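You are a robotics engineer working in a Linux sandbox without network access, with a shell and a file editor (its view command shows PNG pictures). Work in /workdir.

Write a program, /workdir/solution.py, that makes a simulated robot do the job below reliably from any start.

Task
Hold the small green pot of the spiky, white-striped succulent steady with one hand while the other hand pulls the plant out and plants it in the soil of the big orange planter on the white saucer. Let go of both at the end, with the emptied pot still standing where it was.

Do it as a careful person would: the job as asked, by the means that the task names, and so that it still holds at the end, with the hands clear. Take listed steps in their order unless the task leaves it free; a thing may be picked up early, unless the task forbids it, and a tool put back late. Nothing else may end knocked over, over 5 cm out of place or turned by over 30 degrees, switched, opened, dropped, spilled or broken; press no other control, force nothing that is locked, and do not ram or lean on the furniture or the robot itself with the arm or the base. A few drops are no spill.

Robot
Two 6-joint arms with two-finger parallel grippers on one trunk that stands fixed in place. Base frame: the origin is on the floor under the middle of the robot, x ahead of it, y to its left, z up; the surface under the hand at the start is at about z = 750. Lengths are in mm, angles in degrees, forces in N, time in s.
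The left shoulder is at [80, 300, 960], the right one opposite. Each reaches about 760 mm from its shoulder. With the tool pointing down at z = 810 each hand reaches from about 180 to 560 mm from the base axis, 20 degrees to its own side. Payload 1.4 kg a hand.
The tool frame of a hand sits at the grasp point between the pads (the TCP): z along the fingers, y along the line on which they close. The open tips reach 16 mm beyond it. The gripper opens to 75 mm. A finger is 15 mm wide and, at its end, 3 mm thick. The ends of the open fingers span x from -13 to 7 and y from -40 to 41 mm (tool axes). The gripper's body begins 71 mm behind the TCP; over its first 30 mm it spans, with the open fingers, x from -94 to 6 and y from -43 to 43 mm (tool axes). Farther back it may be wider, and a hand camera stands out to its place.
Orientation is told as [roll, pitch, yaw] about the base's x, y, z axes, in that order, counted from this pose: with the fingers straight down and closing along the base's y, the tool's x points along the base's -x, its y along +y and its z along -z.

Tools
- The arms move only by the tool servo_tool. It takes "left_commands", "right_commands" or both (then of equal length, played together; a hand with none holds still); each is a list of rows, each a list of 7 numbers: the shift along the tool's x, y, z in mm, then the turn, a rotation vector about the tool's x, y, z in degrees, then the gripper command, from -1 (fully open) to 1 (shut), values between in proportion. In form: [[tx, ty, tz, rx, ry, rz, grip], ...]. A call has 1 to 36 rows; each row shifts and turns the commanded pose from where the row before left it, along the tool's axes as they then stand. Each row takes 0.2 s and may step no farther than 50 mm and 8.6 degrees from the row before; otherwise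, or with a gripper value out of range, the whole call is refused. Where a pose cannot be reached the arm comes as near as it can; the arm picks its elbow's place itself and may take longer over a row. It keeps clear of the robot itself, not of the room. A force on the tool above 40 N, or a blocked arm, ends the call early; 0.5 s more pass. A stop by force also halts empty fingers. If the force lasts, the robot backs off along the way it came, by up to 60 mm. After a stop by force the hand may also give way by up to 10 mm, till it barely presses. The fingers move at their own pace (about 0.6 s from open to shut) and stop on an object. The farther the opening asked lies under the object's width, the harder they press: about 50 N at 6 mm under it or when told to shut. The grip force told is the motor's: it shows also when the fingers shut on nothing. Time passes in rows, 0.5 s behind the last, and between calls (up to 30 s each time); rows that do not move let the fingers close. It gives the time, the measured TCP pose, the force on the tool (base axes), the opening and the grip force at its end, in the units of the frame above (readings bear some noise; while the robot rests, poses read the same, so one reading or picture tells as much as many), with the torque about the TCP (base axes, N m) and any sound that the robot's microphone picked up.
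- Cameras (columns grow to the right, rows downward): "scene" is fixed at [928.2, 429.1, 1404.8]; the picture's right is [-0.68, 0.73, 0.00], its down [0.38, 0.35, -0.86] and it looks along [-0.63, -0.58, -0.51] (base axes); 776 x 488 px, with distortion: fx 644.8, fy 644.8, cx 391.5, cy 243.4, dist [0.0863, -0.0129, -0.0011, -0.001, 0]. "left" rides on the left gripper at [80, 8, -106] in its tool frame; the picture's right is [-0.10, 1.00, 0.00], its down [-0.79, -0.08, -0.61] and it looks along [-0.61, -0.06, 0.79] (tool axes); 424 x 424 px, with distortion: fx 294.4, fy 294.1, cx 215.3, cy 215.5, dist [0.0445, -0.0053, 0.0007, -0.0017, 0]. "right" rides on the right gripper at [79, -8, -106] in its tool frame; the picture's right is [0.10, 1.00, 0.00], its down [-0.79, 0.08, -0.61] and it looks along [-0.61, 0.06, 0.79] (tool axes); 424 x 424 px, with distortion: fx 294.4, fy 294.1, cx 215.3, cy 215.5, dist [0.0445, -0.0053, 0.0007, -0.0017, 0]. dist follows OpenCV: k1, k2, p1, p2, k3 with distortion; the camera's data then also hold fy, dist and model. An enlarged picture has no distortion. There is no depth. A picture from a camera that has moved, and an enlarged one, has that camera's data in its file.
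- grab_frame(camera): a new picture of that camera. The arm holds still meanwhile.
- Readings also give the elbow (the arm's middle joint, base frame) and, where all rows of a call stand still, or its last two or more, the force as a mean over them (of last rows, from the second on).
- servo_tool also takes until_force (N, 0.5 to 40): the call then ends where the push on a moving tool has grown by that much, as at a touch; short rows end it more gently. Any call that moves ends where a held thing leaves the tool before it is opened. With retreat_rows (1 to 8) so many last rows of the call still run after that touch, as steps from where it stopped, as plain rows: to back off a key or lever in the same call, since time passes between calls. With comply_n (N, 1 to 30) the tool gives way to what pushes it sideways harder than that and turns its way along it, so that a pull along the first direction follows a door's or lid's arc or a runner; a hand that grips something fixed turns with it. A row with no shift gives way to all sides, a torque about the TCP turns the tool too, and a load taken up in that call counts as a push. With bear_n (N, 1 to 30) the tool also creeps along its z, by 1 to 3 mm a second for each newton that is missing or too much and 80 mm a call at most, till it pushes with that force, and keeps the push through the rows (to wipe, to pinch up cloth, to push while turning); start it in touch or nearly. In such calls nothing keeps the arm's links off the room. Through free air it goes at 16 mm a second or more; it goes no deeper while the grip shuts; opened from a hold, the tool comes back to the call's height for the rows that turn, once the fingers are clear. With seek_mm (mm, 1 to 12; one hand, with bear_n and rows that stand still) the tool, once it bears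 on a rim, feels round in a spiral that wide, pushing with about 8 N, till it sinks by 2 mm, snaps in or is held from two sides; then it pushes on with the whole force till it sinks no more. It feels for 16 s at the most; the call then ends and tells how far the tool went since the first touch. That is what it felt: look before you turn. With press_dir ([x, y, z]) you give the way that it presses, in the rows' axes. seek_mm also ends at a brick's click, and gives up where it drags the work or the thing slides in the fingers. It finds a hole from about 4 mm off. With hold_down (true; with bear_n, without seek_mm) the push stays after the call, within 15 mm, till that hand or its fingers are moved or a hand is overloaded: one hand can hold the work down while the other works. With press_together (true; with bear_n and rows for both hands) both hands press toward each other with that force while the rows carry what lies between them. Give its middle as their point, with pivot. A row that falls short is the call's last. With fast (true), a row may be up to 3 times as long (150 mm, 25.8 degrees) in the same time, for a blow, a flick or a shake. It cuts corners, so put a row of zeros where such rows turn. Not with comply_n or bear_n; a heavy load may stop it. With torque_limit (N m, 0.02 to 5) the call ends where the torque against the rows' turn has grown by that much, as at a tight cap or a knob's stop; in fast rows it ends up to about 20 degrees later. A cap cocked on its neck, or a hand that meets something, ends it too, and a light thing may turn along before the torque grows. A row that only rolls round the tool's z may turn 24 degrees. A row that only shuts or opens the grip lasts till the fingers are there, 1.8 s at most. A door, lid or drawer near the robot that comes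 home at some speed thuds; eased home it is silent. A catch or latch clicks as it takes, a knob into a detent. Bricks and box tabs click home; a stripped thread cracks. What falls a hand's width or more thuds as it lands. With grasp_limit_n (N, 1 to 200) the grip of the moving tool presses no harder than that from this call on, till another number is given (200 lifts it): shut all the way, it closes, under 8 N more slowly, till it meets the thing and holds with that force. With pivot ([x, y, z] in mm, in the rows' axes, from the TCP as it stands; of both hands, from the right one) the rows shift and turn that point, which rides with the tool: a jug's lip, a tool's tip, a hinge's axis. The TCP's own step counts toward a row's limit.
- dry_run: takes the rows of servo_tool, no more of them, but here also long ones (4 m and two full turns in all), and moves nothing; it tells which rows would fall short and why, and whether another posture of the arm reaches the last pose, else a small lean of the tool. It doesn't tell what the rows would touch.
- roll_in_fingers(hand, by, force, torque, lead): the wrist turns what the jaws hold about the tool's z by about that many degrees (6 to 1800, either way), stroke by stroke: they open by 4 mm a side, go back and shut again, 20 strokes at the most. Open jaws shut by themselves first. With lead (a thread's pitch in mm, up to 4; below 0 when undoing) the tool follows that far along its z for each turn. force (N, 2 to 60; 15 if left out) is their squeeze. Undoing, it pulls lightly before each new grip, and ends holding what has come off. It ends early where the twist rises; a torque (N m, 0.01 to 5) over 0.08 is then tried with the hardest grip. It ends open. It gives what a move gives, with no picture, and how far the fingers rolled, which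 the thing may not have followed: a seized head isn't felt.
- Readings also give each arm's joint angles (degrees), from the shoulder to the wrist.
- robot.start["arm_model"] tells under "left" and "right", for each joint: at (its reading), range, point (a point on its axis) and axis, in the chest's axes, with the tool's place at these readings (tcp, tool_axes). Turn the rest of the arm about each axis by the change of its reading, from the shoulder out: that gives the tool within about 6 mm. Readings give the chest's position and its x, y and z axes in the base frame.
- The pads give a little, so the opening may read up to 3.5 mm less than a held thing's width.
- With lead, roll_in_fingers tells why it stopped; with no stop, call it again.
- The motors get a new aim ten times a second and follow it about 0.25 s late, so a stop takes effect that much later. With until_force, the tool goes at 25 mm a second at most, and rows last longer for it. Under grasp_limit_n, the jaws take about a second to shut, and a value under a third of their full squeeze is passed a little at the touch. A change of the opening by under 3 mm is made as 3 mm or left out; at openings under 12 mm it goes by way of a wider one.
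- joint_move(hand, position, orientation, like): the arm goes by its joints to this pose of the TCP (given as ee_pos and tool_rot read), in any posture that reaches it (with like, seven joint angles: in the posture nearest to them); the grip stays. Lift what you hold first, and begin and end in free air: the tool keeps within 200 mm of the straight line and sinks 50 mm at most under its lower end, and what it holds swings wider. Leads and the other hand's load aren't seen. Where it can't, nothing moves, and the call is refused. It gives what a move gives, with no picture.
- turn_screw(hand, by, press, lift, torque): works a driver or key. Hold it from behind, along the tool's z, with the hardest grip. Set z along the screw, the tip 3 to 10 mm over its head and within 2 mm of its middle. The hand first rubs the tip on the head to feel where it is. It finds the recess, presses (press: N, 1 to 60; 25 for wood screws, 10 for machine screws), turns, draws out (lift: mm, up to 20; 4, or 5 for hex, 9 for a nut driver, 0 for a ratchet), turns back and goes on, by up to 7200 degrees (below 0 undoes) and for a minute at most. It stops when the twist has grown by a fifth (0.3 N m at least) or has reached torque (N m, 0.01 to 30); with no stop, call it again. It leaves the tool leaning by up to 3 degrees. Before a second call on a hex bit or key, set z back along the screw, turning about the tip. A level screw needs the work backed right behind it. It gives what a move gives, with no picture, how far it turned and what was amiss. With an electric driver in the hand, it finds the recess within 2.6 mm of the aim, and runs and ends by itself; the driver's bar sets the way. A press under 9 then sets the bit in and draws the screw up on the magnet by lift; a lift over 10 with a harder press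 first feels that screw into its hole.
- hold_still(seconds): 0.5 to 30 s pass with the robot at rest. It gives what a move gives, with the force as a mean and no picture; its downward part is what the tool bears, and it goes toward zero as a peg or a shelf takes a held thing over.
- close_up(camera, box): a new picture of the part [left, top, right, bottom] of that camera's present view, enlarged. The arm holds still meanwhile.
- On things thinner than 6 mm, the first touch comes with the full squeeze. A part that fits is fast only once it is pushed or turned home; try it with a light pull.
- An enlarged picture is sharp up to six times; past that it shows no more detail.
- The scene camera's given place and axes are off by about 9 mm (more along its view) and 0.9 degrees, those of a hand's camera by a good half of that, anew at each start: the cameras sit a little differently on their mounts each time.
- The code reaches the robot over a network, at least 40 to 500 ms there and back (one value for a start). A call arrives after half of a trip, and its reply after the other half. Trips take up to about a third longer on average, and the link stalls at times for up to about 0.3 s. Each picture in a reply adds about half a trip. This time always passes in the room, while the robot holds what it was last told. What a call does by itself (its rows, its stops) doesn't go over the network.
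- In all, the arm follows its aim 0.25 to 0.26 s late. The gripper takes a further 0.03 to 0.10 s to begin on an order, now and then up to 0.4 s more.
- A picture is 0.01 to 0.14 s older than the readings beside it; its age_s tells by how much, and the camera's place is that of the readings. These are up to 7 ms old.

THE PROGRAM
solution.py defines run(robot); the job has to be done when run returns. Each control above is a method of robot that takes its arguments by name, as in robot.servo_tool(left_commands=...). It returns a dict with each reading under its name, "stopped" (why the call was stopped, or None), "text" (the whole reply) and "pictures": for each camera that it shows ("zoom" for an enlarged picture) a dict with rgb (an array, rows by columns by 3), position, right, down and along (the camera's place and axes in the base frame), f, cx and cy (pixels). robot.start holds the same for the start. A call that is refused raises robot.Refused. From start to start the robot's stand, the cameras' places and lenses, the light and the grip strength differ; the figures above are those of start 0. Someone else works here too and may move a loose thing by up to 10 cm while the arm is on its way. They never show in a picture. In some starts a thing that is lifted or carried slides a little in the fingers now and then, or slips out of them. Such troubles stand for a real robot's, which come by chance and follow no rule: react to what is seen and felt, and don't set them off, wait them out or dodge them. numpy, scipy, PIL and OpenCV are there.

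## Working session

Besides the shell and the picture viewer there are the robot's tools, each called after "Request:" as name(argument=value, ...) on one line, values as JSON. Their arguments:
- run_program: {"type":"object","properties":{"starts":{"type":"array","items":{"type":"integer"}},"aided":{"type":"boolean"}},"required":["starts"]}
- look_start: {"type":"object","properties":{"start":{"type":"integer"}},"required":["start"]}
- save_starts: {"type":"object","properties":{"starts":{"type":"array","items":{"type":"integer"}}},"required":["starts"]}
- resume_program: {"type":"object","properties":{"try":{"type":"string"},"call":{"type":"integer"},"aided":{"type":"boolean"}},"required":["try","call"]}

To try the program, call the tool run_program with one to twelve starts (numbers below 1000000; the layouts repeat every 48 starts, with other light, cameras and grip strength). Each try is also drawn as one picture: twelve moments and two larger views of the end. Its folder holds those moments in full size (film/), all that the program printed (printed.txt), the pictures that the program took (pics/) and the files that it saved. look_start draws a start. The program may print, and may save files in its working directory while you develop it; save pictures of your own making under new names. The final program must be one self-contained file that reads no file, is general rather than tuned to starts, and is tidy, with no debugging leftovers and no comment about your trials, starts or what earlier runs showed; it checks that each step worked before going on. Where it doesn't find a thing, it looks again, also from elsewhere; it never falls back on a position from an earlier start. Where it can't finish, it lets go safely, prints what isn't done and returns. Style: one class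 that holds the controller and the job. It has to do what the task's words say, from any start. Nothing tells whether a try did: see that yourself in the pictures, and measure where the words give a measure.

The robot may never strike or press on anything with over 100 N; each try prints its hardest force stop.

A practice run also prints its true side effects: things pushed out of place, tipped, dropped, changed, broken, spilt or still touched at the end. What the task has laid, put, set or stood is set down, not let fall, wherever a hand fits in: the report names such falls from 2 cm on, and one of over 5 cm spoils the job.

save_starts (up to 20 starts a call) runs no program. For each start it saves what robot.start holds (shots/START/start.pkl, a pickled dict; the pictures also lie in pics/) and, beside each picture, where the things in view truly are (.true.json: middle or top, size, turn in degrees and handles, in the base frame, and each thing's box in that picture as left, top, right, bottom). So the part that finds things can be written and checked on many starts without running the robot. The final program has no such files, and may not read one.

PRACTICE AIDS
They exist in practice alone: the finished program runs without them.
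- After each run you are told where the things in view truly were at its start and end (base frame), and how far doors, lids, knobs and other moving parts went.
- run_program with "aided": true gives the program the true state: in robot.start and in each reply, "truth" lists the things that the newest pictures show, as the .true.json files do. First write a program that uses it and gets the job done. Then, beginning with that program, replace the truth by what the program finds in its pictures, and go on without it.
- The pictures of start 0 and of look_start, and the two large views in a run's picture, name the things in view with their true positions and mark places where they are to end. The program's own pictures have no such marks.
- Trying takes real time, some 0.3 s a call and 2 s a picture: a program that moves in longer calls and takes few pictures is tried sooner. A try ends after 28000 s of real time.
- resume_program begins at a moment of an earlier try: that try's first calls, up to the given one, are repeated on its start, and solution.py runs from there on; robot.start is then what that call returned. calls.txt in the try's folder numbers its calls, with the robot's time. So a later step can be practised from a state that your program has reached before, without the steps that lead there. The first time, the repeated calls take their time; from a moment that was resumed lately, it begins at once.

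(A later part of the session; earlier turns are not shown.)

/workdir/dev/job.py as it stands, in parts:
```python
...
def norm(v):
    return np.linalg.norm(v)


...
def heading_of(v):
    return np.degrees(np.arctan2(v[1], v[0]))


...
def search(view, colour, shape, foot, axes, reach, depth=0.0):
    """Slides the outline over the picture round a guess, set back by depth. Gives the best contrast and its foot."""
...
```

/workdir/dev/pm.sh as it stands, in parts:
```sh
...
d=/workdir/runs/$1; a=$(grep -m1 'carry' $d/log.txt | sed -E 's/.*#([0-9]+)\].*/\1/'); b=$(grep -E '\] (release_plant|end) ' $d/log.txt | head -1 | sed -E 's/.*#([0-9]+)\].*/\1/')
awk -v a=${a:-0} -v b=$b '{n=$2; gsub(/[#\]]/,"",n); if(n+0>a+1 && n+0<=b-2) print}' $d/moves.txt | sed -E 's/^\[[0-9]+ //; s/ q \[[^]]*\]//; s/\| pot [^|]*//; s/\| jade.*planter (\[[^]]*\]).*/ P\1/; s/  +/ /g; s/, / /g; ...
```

Request:
resume_program(try="062_start1111", call=68, aided=true)

```text
start 1111: the program crashed; ended at 140 s after 11 calls; force stops 0; side effects: pot spare is still touched; haworthia is still touched; picture: runs/063_start1111/film.png
truly, at the start (base frame, mm): zebra haworthia nursery pot middle [610.0, 150.0, 779.0], turned -90.0 degrees; zebra haworthia middle [610.0, 148.0, 806.0], turned -90.0 degrees; terracotta-coloured planter middle [615.0, -99.0, 815.0], turned -90.0 degrees; jade crassula middle [572.0, -51.0, 841.0], turned -90.0 degrees; white saucer middle [610.0, -100.0, 761.0], turned -90.0 degrees; metal scoop middle [795.0, 350.0, 771.0], turned 82.0 degrees
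truly, at the end (base frame, mm): zebra haworthia nursery pot middle [611.0, 147.0, 779.0], turned -89.0 degrees; zebra haworthia middle [629.0, 100.0, 1061.0], turned -89.0 degrees; jade crassula middle [572.0, -51.0, 841.0], turned -90.0 degrees; metal scoop middle [795.0, 350.0, 771.0], turned 82.0 degrees; potting mix tub middle [875.0, 135.0, 785.0], turned -90.0 degrees; terracotta-coloured planter middle [615.0, -99.0, 815.0], turned -90.0 degrees; white saucer middle [610.0, -100.0, 761.0], turned -90.0 degrees; spoon middle [872.0, 350.0, 759.0], turned -84.0 degrees; gravel cup middle [965.0, 280.0, 793.0], turned -90.0 degrees; green echeveria middle [905.0, -131.0, 801.0], turned -89.0 degrees; green echeveria nursery pot middle [909.0, -129.0, 779.0], turned -89.0 degrees
truly, parts that move: plant mister trigger turns from 0 (shut) to 20 (open) degrees: -0 at the start, -0 to -0 on the way, -0 at the end
move 118.0>119.8 [635.7 151.9 813.2] cmd [628.  149.3 811.2] [37.3 82.7  0.  31.   0.2 86.7  1. ]
move 119.8>121.7 [633.6 149.  821.3] cmd [627.3 150.2 826.2] [37.3 80.3  0.  33.4  1.  86.8  1.1]
move 121.7>123.5 [631.5 149.9 832.5] cmd [627.3 152.5 841.2] [37.4 78.8  0.  33.4  2.9 86.8  1.1]
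move 123.5>125.3 [631.5 150.9 848.2] cmd [628.9 154.2 856.2] [37.5 77.   0.  34.1  3.3 87.   1.4]
move 125.3>127.3 [636.1 153.8 871.3] cmd [630.5 155.2 871.2] [37.4 78.2  0.  27.2  8.  86.8  1.1]
move 127.3>128.9 [635.4 153.6 874.9] cmd [630.4 155.3 880.6] [37.5 77.6  0.  27.5  8.4 86.8  1.1]
move 128.9>133.6 [ 635.8   87.4 1061.3] cmd [ 634.8   85.2 1054.7] [32.2 62.9  0.  16.4 30.9 82.6 -0.8]
   135.1 [ 635.8   87.3 1064.6] [32.2 62.7  0.  16.3 30.7 82.6 -0.8]
   136.5 [ 635.2   87.  1059.1] [32.2 63.2  0.  15.8 31.6 82.6 -0.8]
   138.0 [ 635.3   87.  1059.1] [32.2 63.2  0.  15.8 31.6 82.6 -0.8]
   139.4 [ 635.3   87.  1059.2] [32.2 63.2  0.  15.7 31.6 82.6 -0.8]
Traceback (most recent call last):
  File "/workdir/dev/exp18.py", line 15, in run
    s.pull_out(); s.check_hold(); s.carry()
    ~~~~~~~~~~^^
  File "/workdir/dev/wrap.py", line 52, in g
    if show_truth is True and name!='rim_height': pickle.dump((S['calls'],{k:v for k,v in vars(s).items() if k not in('robot','now')}),open(f'state_{name}.pkl','wb')); __import__('shutil').copy(f'state_{name}.pkl',f"state_{S['calls']}.pkl")
                                                  ~~~~~~~~~~~^^^^^^^^^^^^^^^^^^^^^^^^^^^^^^^^^^^^^^^^^^^^^^^^^^^^^^^^^^^^^^^^^^^^^^^^^^^^^^^^^^^^^^^^^^^^^^^^^^^^^^^^^
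AttributeError: Can't get local object 'run.<locals>.f'
```

```bash
cd /workdir; cat > dev/osc.py <<'EOF'
import glob,re,numpy as np,os,sys
def vec(s): return np.array([float(x) for x in s.replace(',',' ').split()])
for d in sorted(glob.glob('/workdir/runs/'+sys.argv[1])):
    if not os.path.exists(d+'/moves.txt'): continue
    out=[];n=0
    for l in open(d+'/moves.txt'):
        m=re.search(r'#(\d+)\] (\w) (\d+) p \[([^\]]*)\] c-p \[([^\]]*)\]',l)
        if not m: continue
        p,e=vec(m[4]),vec(m[5])
        if p[2]>900:
            n+=1
            if np.linalg.norm(e)>20: out.append(f"#{m[1]}{m[2]}{m[3]} z{p[2]:.0f} {e.astype(int)}")
    if out: print(os.path.basename(d),n,*out)
EOF
python3 dev/osc.py '0[4-6]*' | cut -c1-250; ls -d runs/0[4-6]* | wc -l
```

```text
042_start19 27 #69r4 z907 [11 10 55] #70r4 z927 [ 7 11 48]
042_start30 18 #66r4 z903 [ 1  3 24]
049_start37 29 #61r4 z901 [ 2  4 21] #62r4 z910 [ 4  6 28] #63r4 z916 [ 5  7 35] #64r3 z922 [ 5  9 38]
049_start38 98 #68r4 z901 [ 4  3 23] #69r3 z905 [ 5  4 28]
049_start42 22 #66r4 z900 [ 3  2 20]
049_start43 24 #62r4 z917 [ 2  4 23] #63r2 z922 [ 3  4 25]
049_start44 23 #65r4 z902 [ 3  5 26] #66r3 z905 [ 5  7 35] #67r3 z910 [ 6  8 39]
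049_start45 22 #61r4 z906 [ 2  3 20]
049_start46 20 #62r3 z902 [ 5  7 32] #63r2 z908 [ 6  8 34]
049_start47 28 #61r4 z926 [ 3  3 25] #62r3 z931 [ 4  3 28]
053_start38 5 #63r1 z905 [ 5  4 28]
054_start38 5 #63r1 z905 [ 5  4 28]
055_start38 3 #63r1 z905 [ 5  4 28] #64r3 z922 [ 3  1 21]
056_start38 5 #63r1 z906 [ 5  5 27]
059_start3 32 #72r4 z905 [ 4  4 25] #73r3 z909 [ 5  5 32]
059_start4 19 #60r4 z900 [ 5  6 25] #61r3 z904 [ 6  8 31]
060_start1 23 #78r3 z908 [ 0  4 23]
060_start38 20 #65r3 z906 [ 4  4 26]
062_start1111 23 #76r17 z1018 [ 0 -3 36] #78r16 z1025 [ 2 -2 30]
062_start505 18 #69r16 z1029 [ 2  0 25]
062_start707 23 #96r16 z1034 [ 4 -2 20]
54
```

```bash
cd /workdir; for s in 505 707; do d=runs/062_start$s; grep -E '\] r ' $d/moves.txt | awk '{print}' | sed -E 's/ rot \[[^]]*\]//; s/\| pot [^|]*//; s/\| jade.*//; s/  +/ /g' | grep -E 'p \[[^]]* (9|10)[0-9][0-9]\.?[0-9]* ?\] c-p' | cut -c1-200; echo; done; grep -h -A0 -E 'r 1[5-9] ' runs/060_start38/moves.txt runs/060_start1/moves.txt runs/059_start3/moves.txt | sed -E 's/ rot \[[^]]*\]//; s/\| pot [^|]*//; s/\| jade.*//; s/  +/ /g' | cut -c1-200
```

```text
[15 #13] r 8 p [ 392.9 -301.7 996.6] c-p [1.4 0.9 3.4] F [-7.2 1.3 -4.4] q [-0.4 25.2 0. 70.1 85.9 89.6 -0.3] w 75.0 | plant [610, 148, 806] y-90 t0 z753 
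[18 #14] r 10 p [ 520.9 -177.9 1003.7] c-p [ 4.1 2.6 -3.7] F [-5. -1.4 -2. ] q [ 14.2 46. 0. 34. 82. 82.4 -22.7] w 75.0 | plant [610, 148, 806] y-90 t0 z753 
[23 #17] r 8 p [ 553.4 -145.1 982.1] c-p [-1.7 -1.8 3.1] F [6.7 1.8 1.4] q [ 10.2 17.5 0. 103.7 -0.2 63.3 -14.7] w 75.0 | plant [610, 148, 806] y-90 t0 z753 
[24 #18] r 3 p [ 552.9 -147. 950.2] c-p [-1.2 0.1 -5. ] F [0.7 0.3 2.4] q [ 10. 19.7 0. 109.1 -8.4 63.1 -14.7] w 75.0 | plant [610, 148, 806] y-90 t0 z753 
[31 #21] r 5 p [ 520.5 -171.7 1049.7] c-p [ 0.7 -1.1 5.3] F [-3.5 0.1 -3.6] q [ 9.3 15. 0. 82.4 37.4 66.4 -21. ] w 75.0 | plant [610, 148, 806] y-90 t0 z753 
[66 #42] r 10 p [ 496.6 52.3 1057.1] c-p [ 0.8 2.7 -2.1] F [ 0.8 -0.9 -0.8] q [38.7 27. 0. 68.6 29.4 88.9 -1.1] w 75.0 | plant [610, 147, 807] y-88 t1 z753 
[105 #69] r 16 p [ 631.5 81.4 1029.2] c-p [ 2.6 0.1 25.6] F [ 1.7 1.3 -0.9] q [33. 62.8 0. 19.5 33.4 85.4 -5.7] w 57.1 | plant [619, 82, 1055] y-88 t6 z997 
[110 #71] r 16 p [ 651.8 -99. 1052.9] c-p [ 0.7 -0.4 2.1] F [-5.8 -0.9 -2.5] q [ 10.5 49.3 0. 37.6 36.6 51.8 -22.6] w 57.1 | plant [639, -106, 1040] y-74 t3 z984 
[115 #74] r 10 p [651.1 -98.8 962.4] c-p [ 1.4 -0.6 0. ] F [ 4.4 -0.2 1. ] q [ 10.5 46.3 0. 63.6 13.8 51.7 -22.6] w 57.1 | plant [639, -106, 950] y-74 t4 z894 
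[117 #75] r 6 p [650.8 -98.9 914.3] c-p [ 1.7 -0.5 -3.9] F [0.5 0.1 1.2] q [ 10.5 48.5 0. 70.9 4.1 51.7 -22.6] w 57.1 | plant [639, -106, 903] y-74 t4 z847 
[118 #76] r 1 p [651.2 -98.9 909.2] c-p [ 1.6 -1.2 -1.7] F [ 0.3 -0.3 0.8] q [ 10.5 49. 0. 71. 3.7 51.7 -22.6] w 57.1 | plant [639, -106, 898] y-74 t4 z842 
[173 #92] r 14 p [ 616.5 -154.2 1044.5] c-p [-2.3 -3.7 10.5] F [ 5.8 0.6 -0.5] q [ 4.5 34.9 0. 63.7 27.6 46.1 -26.5] w 75.0 | plant [659, -94, 853] y-85 t4 z798 
[183 #96] r 1 p [ 616.8 -154.8 1045.6] c-p [-2.6 -3.1 9.4] F [ 1.8 1.1 -1. ] q [ 4.5 34.9 0. 63.6 27.6 46.1 -26.5] w 75.0 | plant [659, -94, 853] y-84 t5 z797 
[185 #97] r 5 p [ 576.4 -181. 1004.6] c-p [ 0.6 -1. -4.6] F [-13.5 -2.6 -5.1] q [ 8. 42.8 0. 44.1 63.6 64.3 -40.4] w 75.0 | plant [659, -94, 853] y-84 t5 z797 

[13 #13] r 8 p [ 399.3 -299. 996.4] c-p [ 0.2 -0.2 3.6] F [-3.8 -0.4 -3. ] q [ 0.4 25.6 0. 69.3 85.1 90.4 -0.3] w 74.8 | plant [610, 98, 806] y-90 t0 z753 
[16 #14] r 9 p [ 546.1 -212.3 1004.6] c-p [ 0.9 3.1 -4.6] F [1.5 0.1 2.3] q [ 8.8 43.3 0. 39.7 73.9 80. -22.4] w 74.8 | plant [610, 98, 806] y-90 t0 z753 
[20 #17] r 6 p [ 548.8 -197.1 968.3] c-p [ 3.7 -1.6 13.5] F [ 3.8 0. -1.4] q [ 4.1 16.9 0. 104.5 4.6 62.3 -13.7] w 74.8 | plant [610, 98, 806] y-90 t0 z753 
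[21 #18] r 3 p [ 552.8 -197.2 946.7] c-p [-0.3 -1.5 -4.9] F [ 1.5 -0.6 3. ] q [ 4. 18.6 0. 109.2 -4.1 62.3 -13.7] w 74.8 | plant [610, 98, 806] y-90 t0 z753 
[22 #19] r 1 p [ 553.9 -197.3 943.6] c-p [-1.2 -2.4 -5.5] F [-0.3 0.1 2.8] q [ 3.9 19.1 0. 109.4 -4.9 62.1 -13.6] w 74.8 | plant [610, 98, 806] y-90 t0 z753 
[27 #22] r 5 p [ 518.7 -219.5 1047.1] c-p [ 1. -2. 7.9] F [-0.8 -0.2 -3.9] q [ 3.4 12.4 0. 86.1 36.6 66. -21.1] w 74.8 | plant [610, 98, 806] y-90 t0 z753 
[65 #49] r 10 p [ 499.6 3.5 1054.6] c-p [2.9 5.3 0.4] F [-2.3 -2.5 -1. ] q [33.2 20.7 0. 77.8 27.1 84.4 -4.1] w 74.8 | plant [612, 97, 807] y-90 t1 z753 
[95 #71] r 9 p [ 633.2 104.9 1011.6] c-p [ -2.7 1.3 -12. ] F [-0.2 -0.8 1.4] q [33.7 68. 0. 15.1 30.8 83.5 -0.2] w 75.0 | plant [614, 98, 807] y-88 t1 z754 
[99 #73] r 7 p [ 504.3 7.8 1045.3] c-p [-1.8 1. 9.7] F [-5.6 -3.6 -4.6] q [33.2 22.1 0. 78. 25.6 84.2 -3.6] w 75.0 | plant [616, 98, 807] y-88 t1 z753 
[132 #96] r 16 p [ 639.1 43.3 1033.5] c-p [ 4.2 -2.7 20.9] F [ 7. 3.5 -0.3] q [27.9 61.5 0. 19.4 37.3 78.1 -2.2] w 55.9 | plant [629, 38, 1067] y-88 t10 z1007 
[136 #98] r 17 p [ 638.7 -152.2 1041.4] c-p [ 1.3 -2.2 13.6] F [ 0.5 0.5 -0.9] q [ 4.1 59.8 0. 15.8 58.8 44.3 -24.7] w 55.9 | plant [640, -165, 1068] y-74 t5 z1011 
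[141 #101] r 9 p [ 636.9 -153.9 962.1] c-p [ 3.1 -0.5 4. ] F [-13.7 0.4 -3.1] q [ 3.9 47.2 0. 58.3 28.1 44.1 -25.6] w 55.9 | plant [592, -169, 897] y-74 t9 z838 
[142 #102] r 1 p [ 634.1 -154.1 956.1] c-p [ 6.8 -1.1 12.9] F [-8.6 0. -3.1] q [ 3.9 47.1 0. 59.9 27.2 43.8 -25.2] w 55.9 | plant [610, -168, 923] y-74 t5 z866 
[143 #103] r 1 p [ 643.9 -153.4 975.5] c-p [-0. -2.4 1. ] F [7.4 0.9 2. ] q [ 3.8 47.7 0. 55.6 28.3 43.6 -25.3] w 55.9 | plant [635, -166, 965] y-73 t4 z909 
[144 #104] r 1 p [ 641.1 -153.7 966.2] c-p [ 1.3 -2.5 3.2] F [4.9 0.9 2.1] q [ 3.8 47.6 0. 57.7 27.1 43.5 -25.2] w 55.9 | plant [632, -166, 956] y-73 t4 z900 
[146 #105] r 6 p [ 638.3 -153.6 913.4] c-p [ 1.7 -0.8 0.7] F [-4. 0.3 0.5] q [ 3.8 49.3 0. 66. 18.2 43.5 -25.3] w 55.1 | plant [629, -168, 904] y-76 t3 z849 
[194 #120] r 13 p [ 603.6 -220.6 1044.8] c-p [-3.2 -2.1 10.2] F [ 0.8 1.7 -2.4] q [ -3.7 41.1 0. 48.9 50.1 38.7 -34.3] w 75.0 | plant [642, -167, 856] y-76 t8 z797 
[204 #124] r 1 p [ 603.6 -221. 1046.3] c-p [-3.2 -1.7 8.7] F [-0.6 0.8 -1.7] q [ -3.8 41.1 0. 48.6 50.2 38.7 -34.3] w 75.0 | plant [642, -167, 856] y-76 t8 z797 
[206 #125] r 4 p [ 565.7 -239.8 1002.4] c-p [-2.1 0.4 -2.4] F [-10.1 -0.3 -4.4] q [ -1.5 46. 0. 39. 73.4 53.6 -46.5] w 75.0 | plant [642, -167, 856] y-76 t8 z797 

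[88 #68] r 17 p [ 623. -155.4 1053.9] c-p [3.1 1.2 1.1] F [-3.8 0.5 -2. ] q [ 2.9 40.2 0. 53.9 33.7 38.9 -29.1] w 56.1 | plant [624, -167, 1024] y-70 t3 z969 
--
[100 #76] r 17 p [ 625.1 -152.6 1056.4] c-p [ 1.6 -1. -1.4] F [-5.1 1.4 -2.5] q [ 2.5 45.9 0. 43. 42.6 34.5 -34.7] w 56.6 | plant [630, -162, 1021] y-62 t4 z965 
```

```bash
cd /workdir; cat > dev/exp18.py <<'EOF'
import wrap as W,job,numpy as np
from job import *
def run(robot):
    for i in range(14):
        r=robot.grab_frame(camera='right')
        t={t['name']:t for t in r['truth']}.get('zebra haworthia')
        print('%.2f age %.2f'%(r['time'],r['pictures']['right'].get('age_s',-1)),np.array(r['right_ee_pos']),np.array(r['right_joint angles']),np.array(r['right_force']),t and (t['centre'],t['tilt']))
    print([k for k in r], r['pictures']['right'].keys())
EOF
```

```text
(no output)
```

Request:
resume_program(try="062_start707", call=96, aided=true)

```text
start 707: the program crashed; ended at 132 s after 1 calls; force stops 0; side effects: pot spare is still touched; haworthia is still touched; haworthia does not stay where it was left; picture: runs/064_start707/film.png
truly, at the start (base frame, mm): zebra haworthia nursery pot middle [610.0, 100.0, 779.0], turned -90.0 degrees; zebra haworthia middle [610.0, 98.0, 806.0], turned -90.0 degrees; jade crassula middle [572.0, -101.0, 841.0], turned -90.0 degrees; terracotta-coloured planter middle [615.0, -149.0, 815.0], turned -90.0 degrees; white saucer middle [610.0, -150.0, 761.0], turned -90.0 degrees; metal scoop middle [795.0, 300.0, 771.0], turned 82.0 degrees
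truly, at the end (base frame, mm): zebra haworthia nursery pot middle [618.0, 99.0, 780.0], turned -88.0 degrees; zebra haworthia middle [629.0, 38.0, 1063.0], turned -88.0 degrees; jade crassula middle [572.0, -101.0, 841.0], turned -90.0 degrees; metal scoop middle [795.0, 300.0, 771.0], turned 82.0 degrees; potting mix tub middle [875.0, 85.0, 785.0], turned -90.0 degrees; terracotta-coloured planter middle [615.0, -149.0, 815.0], turned -90.0 degrees; white saucer middle [610.0, -150.0, 761.0], turned -90.0 degrees; spoon middle [872.0, 300.0, 759.0], turned -84.0 degrees; gravel cup middle [965.0, 230.0, 793.0], turned -90.0 degrees; green echeveria middle [905.0, -181.0, 801.0], turned -89.0 degrees; green echeveria nursery pot middle [909.0, -179.0, 779.0], turned -89.0 degrees; plant mister trigger middle [965.0, 361.0, 930.0], turned to -0.0 degrees (shut 0.0, open 20.0)
truly, parts that move: plant mister trigger turns from 0 (shut) to 20 (open) degrees: -0 at the start, -0 to -0 on the way, -0 at the end
Traceback (most recent call last):
  File "/workdir/dev/exp18.py", line 7, in run
    print('%.2f age %.2f'%(r['time'],r['pictures']['right'].get('age_s',-1)),np.array(r['right_ee_pos']),np.array(r['right_joint angles']),np.array(r['right_force']),t and (t['centre'],t['tilt']))
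                           ~^^^^^^^^
KeyError: 'time'
```

```bash
cd /workdir; cat > dev/exp18.py <<'EOF'
import wrap as W,job,numpy as np
from job import *
def run(robot):
    for i in range(16):
        r=robot.grab_frame(camera='right')
        if not i: print([k for k in r], r['pictures']['right'].keys(), r['text'])
        t={t['name']:t for t in r['truth']}.get('zebra haworthia')
        print(np.array(r['pictures']['right']['position']),t and (t['centre'],t['tilt']))
    for i in range(5):
        r=robot.hold_still(seconds=0.5)
        print('%.2f'%r['time'],np.array(r['right_ee_pos']),np.array(r['right_joint angles']),np.array(r['right_force']))
EOF
```

```text
(no output)
```

Request:
resume_program(try="062_start707", call=96, aided=true)

```text
start 707: the program ran to its end; ended at 142 s after 21 calls; force stops 0; side effects: pot spare is still touched; haworthia is still touched; picture: runs/065_start707/film.png
truly, at the start (base frame, mm): zebra haworthia nursery pot middle [610.0, 100.0, 779.0], turned -90.0 degrees; zebra haworthia middle [610.0, 98.0, 806.0], turned -90.0 degrees; jade crassula middle [572.0, -101.0, 841.0], turned -90.0 degrees; terracotta-coloured planter middle [615.0, -149.0, 815.0], turned -90.0 degrees; white saucer middle [610.0, -150.0, 761.0], turned -90.0 degrees; metal scoop middle [795.0, 300.0, 771.0], turned 82.0 degrees
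truly, at the end (base frame, mm): zebra haworthia nursery pot middle [618.0, 99.0, 780.0], turned -88.0 degrees; zebra haworthia middle [618.0, 30.0, 1034.0], turned -91.0 degrees; jade crassula middle [572.0, -101.0, 841.0], turned -90.0 degrees; metal scoop middle [795.0, 300.0, 771.0], turned 82.0 degrees; potting mix tub middle [875.0, 85.0, 785.0], turned -90.0 degrees; terracotta-coloured planter middle [615.0, -149.0, 815.0], turned -90.0 degrees; white saucer middle [610.0, -150.0, 761.0], turned -90.0 degrees; spoon middle [872.0, 300.0, 759.0], turned -84.0 degrees; gravel cup middle [965.0, 230.0, 793.0], turned -90.0 degrees; green echeveria middle [905.0, -181.0, 801.0], turned -89.0 degrees; green echeveria nursery pot middle [909.0, -179.0, 779.0], turned -89.0 degrees; plant mister trigger middle [965.0, 361.0, 930.0], turned to -0.0 degrees (shut 0.0, open 20.0)
truly, parts that move: plant mister trigger turns from 0 (shut) to 20 (open) degrees: -0 at the start, -0 to -0 on the way, -0 at the end
['stopped', 'text', 'taken', 'truth', 'pictures'] dict_keys(['position', 'right', 'down', 'along', 'f', 'cx', 'cy', 'fy', 'dist', 'model', 'age_s', 'rgb']) taken
[ 542.1  -45.1 1008.2] ([629.0, 36.0, 1067.0], 11)
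[ 544.3  -44.5 1024.4] ([624.0, 34.0, 1063.0], 11)
[ 544.8  -44.3 1025.3] ([621.0, 32.0, 1047.0], 9)
[ 543.7  -44.5 1021.3] ([618.0, 30.0, 1035.0], 7)
[ 543.7  -44.6 1021.3] ([618.0, 30.0, 1035.0], 7)
[ 543.7  -44.6 1021.3] ([618.0, 30.0, 1035.0], 7)
[ 543.7  -44.6 1021.3] ([618.0, 30.0, 1035.0], 7)
[ 543.7  -44.6 1021.3] ([618.0, 30.0, 1035.0], 7)
[ 543.7  -44.6 1021.3] ([618.0, 30.0, 1035.0], 7)
[ 543.7  -44.6 1021.2] ([618.0, 30.0, 1035.0], 7)
[ 543.7  -44.6 1021.2] ([618.0, 30.0, 1035.0], 7)
[ 543.7  -44.6 1021.2] ([618.0, 30.0, 1035.0], 7)
[ 543.7  -44.6 1021.2] ([618.0, 30.0, 1035.0], 7)
[ 543.7  -44.6 1021.2] ([618.0, 30.0, 1035.0], 7)
[ 543.7  -44.7 1021.2] ([618.0, 30.0, 1035.0], 7)
[ 543.7  -44.7 1021.1] ([618.0, 30.0, 1035.0], 7)
137.20 [ 640.4   43.3 1046.9] [27.8 58.5  0.  23.8 33.7 78.1 -2.2] [3.1 2.1 1.6]
138.40 [ 640.4   43.3 1046.8] [27.8 58.5  0.  23.9 33.7 78.1 -2.2] [2.5 2.3 0. ]
139.50 [ 640.4   43.2 1046.7] [27.8 58.5  0.  23.9 33.7 78.1 -2.2] [2.2 0.9 0.9]
140.70 [ 640.4   43.2 1046.7] [27.8 58.5  0.  23.9 33.7 78.1 -2.2] [2.4 2.1 1. ]
141.90 [ 640.4   43.1 1046.6] [27.8 58.5  0.  23.9 33.7 78.1 -2.2] [2.1 1.7 0.2]
```

```bash
cd /workdir; d=runs/062_start505; grep -E 'planter|carry' $d/log.txt | sed -E 's/pot \[.*//' | cut -c1-160; python3 dev/ps.py '049*' '05[0-9]*' '060*' | cut -c1-170; python3 dev/ms.py 5 "062_start505/m0[3-9].png" "062_start505/m1[01].png" "062_start505/m3[7-9].png" "062_start505/m4[0-1].png"; cat dev/ms.py
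```

```text
[0 #0] start 
[7 #12]     fit 2 planter 0.60 [ 597.1 -113.3  742.7] R[0.2 0.1 4.2]
[7 #12] spot scene planter -> ([ 595.2 -119.1  754. ] 4.18) 
[18 #15]     fit 3 planter 0.58 [603.5 -99.6 742. ] R[-1.   2.   0.9]
[18 #15]     fit 4 planter 0.57 [603.2 -99.7 742.3] R[-1.   2.1  1. ]
[18 #15]     fit 5 planter 0.58 [603.7 -99.5 741.9] R[-0.8  2.1  9.8]
[18 #15]     fit 6 planter 0.57 [603.4 -99.7 742.2] R[-1.   2.   0.6]
[18 #15] measure right planter -> ([612.7 -95.2 746.2] 9.75) lean R[-0.9  2.   0. ] 
[24 #19]     fit 7 planter 0.39 [ 608.8 -126.8  742. ] R[ 0.7 -0.6  2.5]
[24 #19]     fit 8 planter 0.38 [ 608.6 -125.8  742.5] R[ 0.1 -0.1  3.9]
[24 #19]     fit 9 planter 0.39 [ 609.1 -126.9  741.7] R[ 1.1 -0.9  2.9]
[24 #19]     fit 10 planter 0.47 [ 635.6 -102.6  735.9] R[-2.8  1.3 -1.2]
[24 #19] measure right planter -> ([640.6 -92.2 740.3] -1.18) lean R[-2.8  1.3  0. ] 
[31 #23]     fit 11 planter 0.49 [ 600.6 -111.4  740.5] R[ 0.9 -1.5  5.2]
[31 #23] spot scene planter -> ([ 598.3 -118.4  754. ] 5.23) 
[31 #23] survey_planter -> None [640.6 -92.2 740.3] [10.4 -9.4 -0. ] 54.69 
[61 #40] hold_pot -> None 75.00 
[92 #63] shut_on -> None 57.10 22 [-7.2  0.  -5.9] R[-0.1 -0.3  0.1] 
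[105 #69] pull_out -> None 57.10 22 [-7.2  0.  -5.9] R[-0.1 -0.3  0.1] 
[105 #70] check_hold -> None 57.10 22 [-7.2 -0.  -5.9] R[-0.1 -0.3  0.1] 
[110 #73]     fit 37 planter 0.47 [ 597.2 -112.3  743. ] R[ 0.7  0.1 -1.6]
[110 #73] spot scene planter -> ([ 595.4 -117.9  754. ] -1.61) 
[110 #73] carry -> None 57.10 22 [-7.2 -0.  -5.9] R[-0.1 -0.3  0.1] 
[118 #77]     fit 38 planter 0.27 [636.9 -97.1 744.9] R[-2.9  1.2  4.4]
[118 #77] measure right planter -> ([640.  -88.6 745. ] 4.41) lean R[-3.   1.1  0. ] 
[125 #79]     fit 39 planter 0.30 [636.9 -99.7 744.2] R[-3.1  0.3 25. ]
[125 #79] measure right planter -> ([635.8 -91.6 744.3] 25.06) lean R[-3.  -0.4  0. ] 
[131 #81]     fit 40 planter 0.00 [ 641.6 -100.1  740.2] R[-3.  -0.4  0. ]
[131 #81] measure RAISED Trouble("the right hand doesn't see the orange planter") 
[163 #87] plant -> None 57.00 22 [-7.2 -0.  -5.9] R[-0.1 -0.3  0.1] 
[173 #92] release_plant -> None 75.00 
[182 #95] release_pot -> None 75.00 
[185 #98]     fit 41 planter 0.77 [623.5 -89.  744.5] R[-1.3  1.  -1.6]
[185 #98]     fit 42 planter 0.72 [623.4 -89.1 744.5] R[-1.3  1.  -1.6]
[185 #98]     fit 43 planter 0.75 [623.4 -88.9 744.5] R[-1.3  1.  -2.2]
[185 #98]     fit 44 planter 0.75 [623.6 -88.8 744.4] R[-1.2  1.   3.7]
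[185 #98] measure right planter -> ([628.1 -83.1 747.5] -1.57) lean R[-1.3  1.   0. ] 
[201 #113] check_result -> None 75.00 
[201 #113] end 
049_s37 t 3 2 2 3 3 3 3 3 | end t5 z795 zmin 787 f/s/u +1 -1 -1 w 56.4>56.2 dz 92 off [ 24 -11] [27 -9] P [0 0]
049_s40 t 2 3 2 3 2 2 3 3 | end t4 z796 zmin 789 f/s/u -3 -2 -1 w 56.4>56.0 dz 82 off [ 11 -16] [ 16 -14] P [0 0]
049_s41 t 3 4 7 8 9 9 9 | end t11 z798 zmin 791 f/s/u +0 -5 +4 w 53.9>53.0 dz 82 off [ 13 -22] [ 21 -17] P [-1  1]
049_s42 t 1 1 1 1 0 1 1 4 | end t3 z796 zmin 788 f/s/u +1 -4 +2 w 55.3>53.5 dz 81 off [ 14 -19] [ 21 -17] P [-3  2]
049_s43 t 1 1 1 0 1 0 4 | end t4 z798 zmin 790 f/s/u +0 -5 +2 w 55.2>53.8 dz 90 off [ 10 -20] [ 17 -21] P [-5  4]
049_s44 t 3 3 4 4 4 4 4 4 | end t4 z799 zmin 789 f/s/u -1 -1 -2 w 54.7>54.7 dz 87 off [ 18 -22] [ 21 -18] P [ 0 -1]
049_s45 t 2 2 4 4 7 7 7 7 | end t12 z797 zmin 790 f/s/u -1 -6 +4 w 55.4>53.4 dz 84 off [ 12 -18] [ 16 -19] P [0 0]
049_s46 t 4 4 4 4 4 4 4 5 5 | end t6 z795 zmin 785 f/s/u -1 -3 -1 w 56.0>55.1 dz 84 off [ 15 -16] [ 20 -12] P [-1  0]
049_s47 t 3 2 2 2 3 2 2 1 | end t4 z799 zmin 792 f/s/u -1 -2 +1 w 55.1>54.1 dz 102 off [ 10 -19] [ 16 -12] P [-2  1]
058_s28 t 11 11 12 12 12 12 11 11 | end t10 z797 zmin 782 f/s/u -1 -0 -0 w 57.7>57.7 dz 87 off [17 -9] [24 -4] P [1 0]
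import sys,glob,cv2,numpy as np
fs=[f for a in sys.argv[2:] for f in sorted(glob.glob('/workdir/runs/'+a))]; cols=int(sys.argv[1]); W=min(1600//cols,530)
out=[]
for f in fs:
    im=cv2.imread(f); k=W/max(im.shape[:2]); im=cv2.resize(im,None,fx=k,fy=k,interpolation=cv2.INTER_AREA if k<1 else cv2.INTER_CUBIC)
    c=np.zeros((W,W,3),np.uint8); c[:im.shape[0],:im.shape[1]]=im[:W,:W]; cv2.putText(c,f[14:-4].replace('start','s').replace('pics/',''),(4,14),0,.45,(0,255,255),1); out.append(c)
while len(out)%cols: out.append(0*out[0])
cv2.imwrite('/workdir/dev/a.png',np.vstack([np.hstack(out[i:i+cols]) for i in range(0,len(out),cols)]))Traceback (most recent call last):
  File "/workdir/dev/ps.py", line 6, in <module>
    for l in open(d+'/moves.txt'):
             ~~~~^^^^^^^^^^^^^^^^
FileNotFoundError: [Errno 2] No such file or directory: '/workdir/runs/059_start1/moves.txt'
```

View /workdir/dev/a.png

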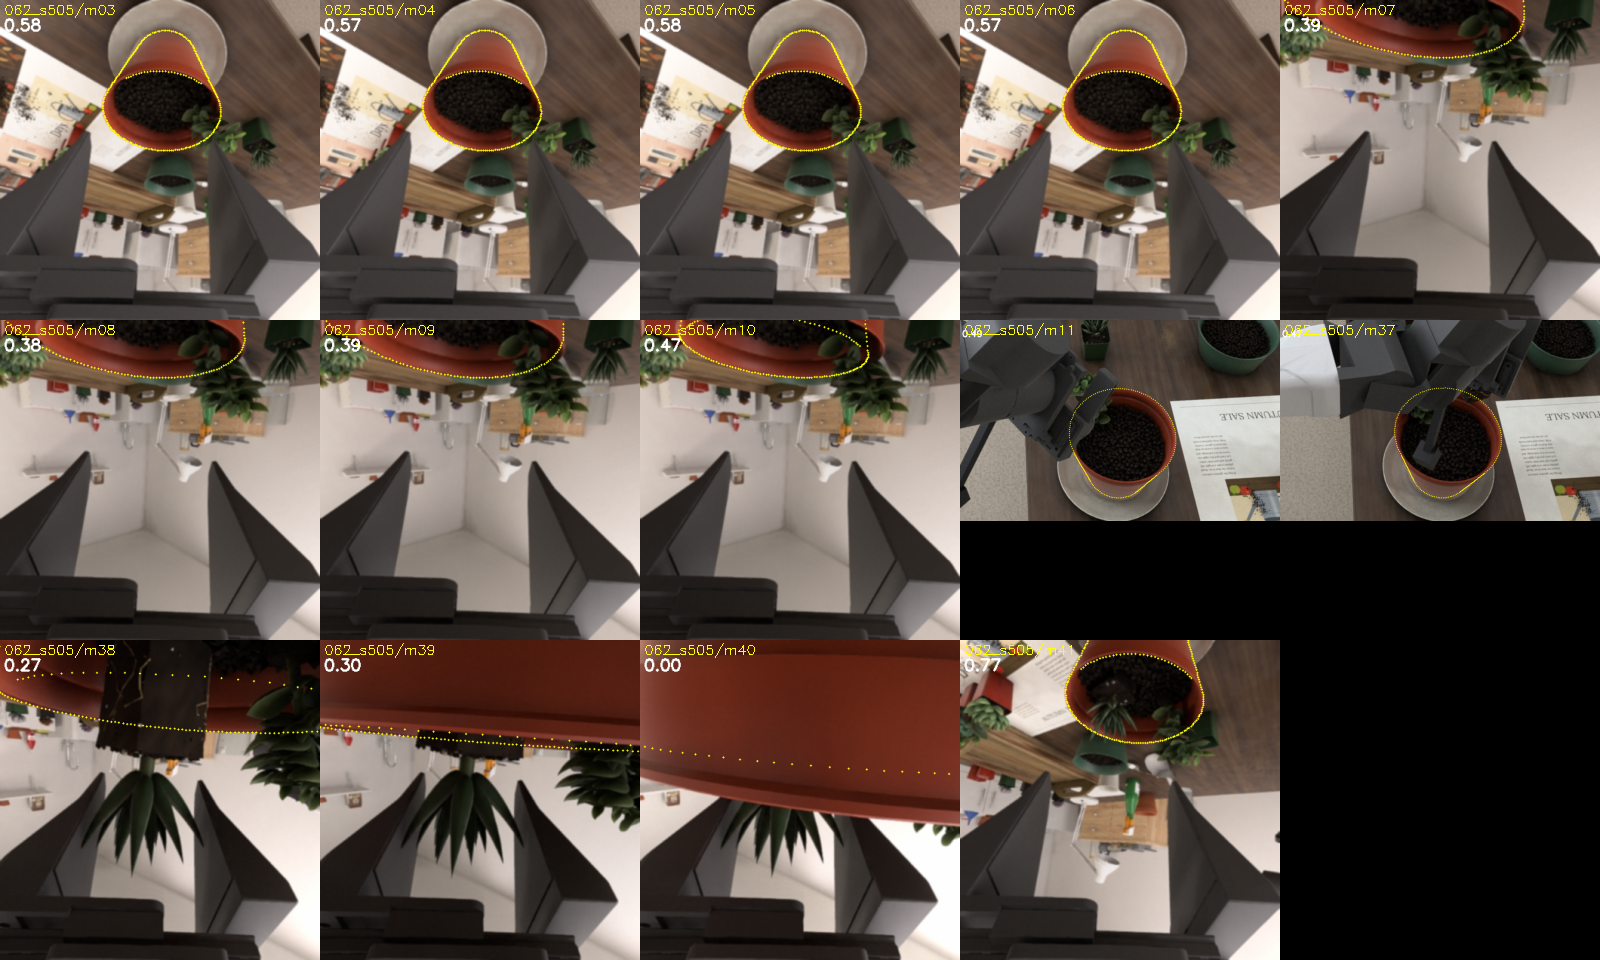

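```bash
cd /workdir; ls runs/061_start1111/pics | head -30; cat runs/061_start1111/printed.txt; head -12 runs/061_start1111/calls.txt; cat dev/ed.py
```

```text
000_left.json
000_left.png
000_right.json
000_right.png
000_scene.json
000_scene.png
002_zoom.json
002_zoom.png
004_zoom.json
004_zoom.png
008_zoom.json
008_zoom.png
010_zoom.json
010_zoom.png
013_zoom.json
013_zoom.png
015_zoom.json
015_zoom.png
016_scene.json
016_scene.png
017_zoom.json
017_zoom.png
018_scene.json
018_scene.png
019_zoom.json
019_zoom.png
023_right.json
023_right.png
024_right.json
024_right.png
Trying again: the left camera doesn't see the fingertips.
Trying again: the root ball doesn't go all the way into the soil.
Trying again: the move was stopped in row 7 (right hand): the arm was blocked.
The succulent stands in the planter and its empty pot where it was.
1 1.2 s servo_tool
2 1.7 s close_up
3 3.7 s servo_tool
4 4.2 s close_up
5 7.2 s servo_tool
6 8.7 s servo_tool
7 9.5 s close_up
8 11.1 s servo_tool
9 11.6 s close_up
10 13.2 s servo_tool
11 13.7 s close_up
12 15.3 s servo_tool
class Ed:
    def __init__(s,f='/workdir/dev/job.py'): s.f=f; s.s=open(f).read()
    def rep(s,a,b):
        assert s.s.count(a)==1,(s.s.count(a),a); s.s=s.s.replace(a,b)
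    def cut(s,a,b,new):
        i=s.s.index(a); j=s.s.index(b,i) if b else len(s.s); s.s=s.s[:i]+new+s.s[j:]
    def __enter__(s): return s
    def __exit__(s,t,*a):
        if t is None: open(s.f,'w').write(s.s)
```

```bash
cd /workdir; cat > dev/ff.py <<'EOF'
import sys,json,cv2,numpy as np
sys.path.insert(0,'/workdir/dev')
from job import *
d='/workdir/runs/061_start1111/pics/'
rows=[]
for a,b in (('002','004'),('008','010')):
    v=[cv2.GaussianBlur(cv2.imread(d+n+'_zoom.png')[:,:,::-1].astype(np.float32),(0,0),.8) for n in (a,b)]
    change = np.log(v[0] + 10) - np.log(v[1] + 10)
    change -= np.median(change, axis=(0, 1))
    change = np.linalg.norm(change, axis=2) + 2 * np.abs(change[..., 0] - change[..., 2])
    mask = cv2.morphologyEx(np.uint8(change > 0.2), cv2.MORPH_OPEN, np.ones((3, 3)))
    _, labels, stats, _ = cv2.connectedComponentsWithStats(mask)
    mask = (labels > 0) & (stats[labels, cv2.CC_STAT_AREA] > 1500)
    skyline = np.where(mask.any(0), mask.argmax(0), len(mask))
    print(find_peaks(-skyline, prominence=25, distance=40)[0])
    rows.append(np.hstack([np.uint8(v[0][:,:,::-1]),np.uint8(v[1][:,:,::-1]),np.dstack([np.uint8(mask*255)]*3)]))
cv2.imwrite('/workdir/dev/a.png',cv2.resize(np.vstack(rows),None,fx=.6,fy=.6))
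EOF
python3 dev/ff.py
```

```text
[ 87 172 275 364]
[ 87 170 276 365]
```

View /workdir/dev/a.png

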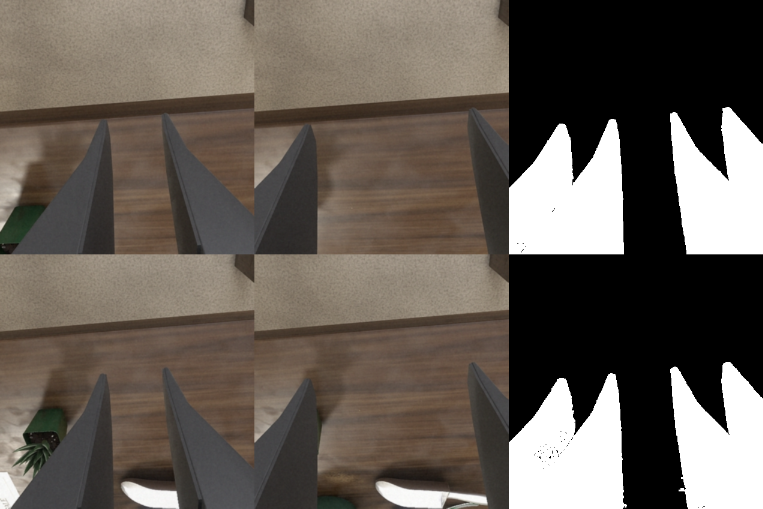

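```bash
cd /workdir; cat > dev/ff.py <<'EOF'
import sys,json,cv2,glob,numpy as np
sys.path.insert(0,'/workdir/dev')
from job import *
np.set_printoptions(precision=1,suppress=True)
for d in sorted(glob.glob('/workdir/runs/061*')):
  fs=sorted(glob.glob(d+'/pics/0[01]?_zoom.png'))[:4]
  for a,b in (fs[:2],fs[2:4]):
    v=[cv2.GaussianBlur(cv2.imread(n)[:,:,::-1].astype(np.float32),(0,0),.8) for n in (a,b)]
    change = np.log(v[0] + 10) - np.log(v[1] + 10)
    change -= np.median(change, axis=(0, 1))
    change = np.linalg.norm(change, axis=2) + 2 * np.abs(change[..., 0] - change[..., 2])
    mask = cv2.morphologyEx(np.uint8(change > 0.2), cv2.MORPH_OPEN, np.ones((3, 3)))
    _, labels, stats, _ = cv2.connectedComponentsWithStats(mask)
    mask = (labels > 0) & (stats[labels, cv2.CC_STAT_AREA] > 1500)
    skyline = np.where(mask.any(0), mask.argmax(0), len(mask))
    seen = []
    for u in find_peaks(-skyline, prominence=25, distance=40)[0]:
        near = np.arange(max(u - 12, 0), min(u + 13, len(skyline)))
        seen.append([np.average(near, weights=np.maximum(skyline[u] + 4 - skyline[near], 0)), skyline[u]])
    seen=np.array(seen); e=seen[3]-seen[0]
    print(d[-9:],seen.ravel(),'inner/outer %.3f'%(norm(seen[2]-seen[1])/norm(e)),'roll %.1f'%heading_of(e))
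EOF
python3 dev/ff.py
```

```text
_start101 [ 74.8 206.  157.8 200.  259.8 191.  347.1 184. ] inner/outer 0.375 roll -4.6
_start101 [ 63.9 169.  154.7 176.  258.8 185.  344.4 193. ] inner/outer 0.371 roll 4.9
start1010 [ 84.5 186.  162.7 181.  259.  173.  340.7 167. ] inner/outer 0.376 roll -4.2
start1010 [ 76.3 161.  160.3 167.  260.4 175.  340.7 181. ] inner/outer 0.378 roll 4.3
start1111 [ 87.7 206.  172.3 198.  274.9 187.  363.3 178. ] inner/outer 0.373 roll -5.8
start1111 [ 87.6 206.  171.1 198.  276.  187.  364.3 179. ] inner/outer 0.379 roll -5.6
start1212 [ 78.1 191.  158.2 184.  258.6 175.  342.9 167. ] inner/outer 0.379 roll -5.2
start1212 [ 82.5 160.  163.5 166.  260.2 173.  337.9 181. ] inner/outer 0.379 roll 4.7
_start202 [ 66.8 187.  151.7 180.  255.1 171.  343.4 164. ] inner/outer 0.374 roll -4.8
_start202 [ 56.  153.  143.  160.  245.7 169.  328.5 176. ] inner/outer 0.377 roll 4.8
_start303 [ 62.3 206.  144.2 200.  241.4 192.  327.1 185. ] inner/outer 0.367 roll -4.5
_start303 [ 83.3 180.  172.9 188.  278.1 197.  363.5 205. ] inner/outer 0.375 roll 5.1
_start404 [ 83.4 188.  164.3 182.  262.1 173.  347.3 165. ] inner/outer 0.371 roll -5.0
_start404 [ 68.5 168.  161.5 176.  271.5 185.  359.7 192. ] inner/outer 0.378 roll 4.7
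_start505 [ 58.9 207.  144.4 199.  250.  190.  339.5 180. ] inner/outer 0.376 roll -5.5
_start505 [ 47.  167.  136.3 173.  239.8 182.  324.6 189. ] inner/outer 0.373 roll 4.5
_start606 [ 70.5 190.  152.1 183.  255.  174.  341.6 167. ] inner/outer 0.379 roll -4.8
_start606 [ 84.7 166.  169.2 173.  268.4 182.  348.1 191. ] inner/outer 0.377 roll 5.4
_start707 [ 72.8 188.  154.8 182.  258.7 174.  345.7 165. ] inner/outer 0.381 roll -4.8
_start707 [ 74.9 173.  157.2 180.  255.1 188.  334.4 195. ] inner/outer 0.377 roll 4.8
_start808 [ 74.3 177.  159.5 170.  265.2 159.  354.4 151. ] inner/outer 0.378 roll -5.3
_start808 [100.9 151.  186.1 160.  287.4 169.  368.7 176. ] inner/outer 0.378 roll 5.3
_start909 [ 58.6 197.  143.4 189.  248.4 179.  337.4 172. ] inner/outer 0.377 roll -5.1
_start909 [ 62.2 192.  155.3 199.  264.7 207.  353.1 213. ] inner/outer 0.376 roll 4.1
```

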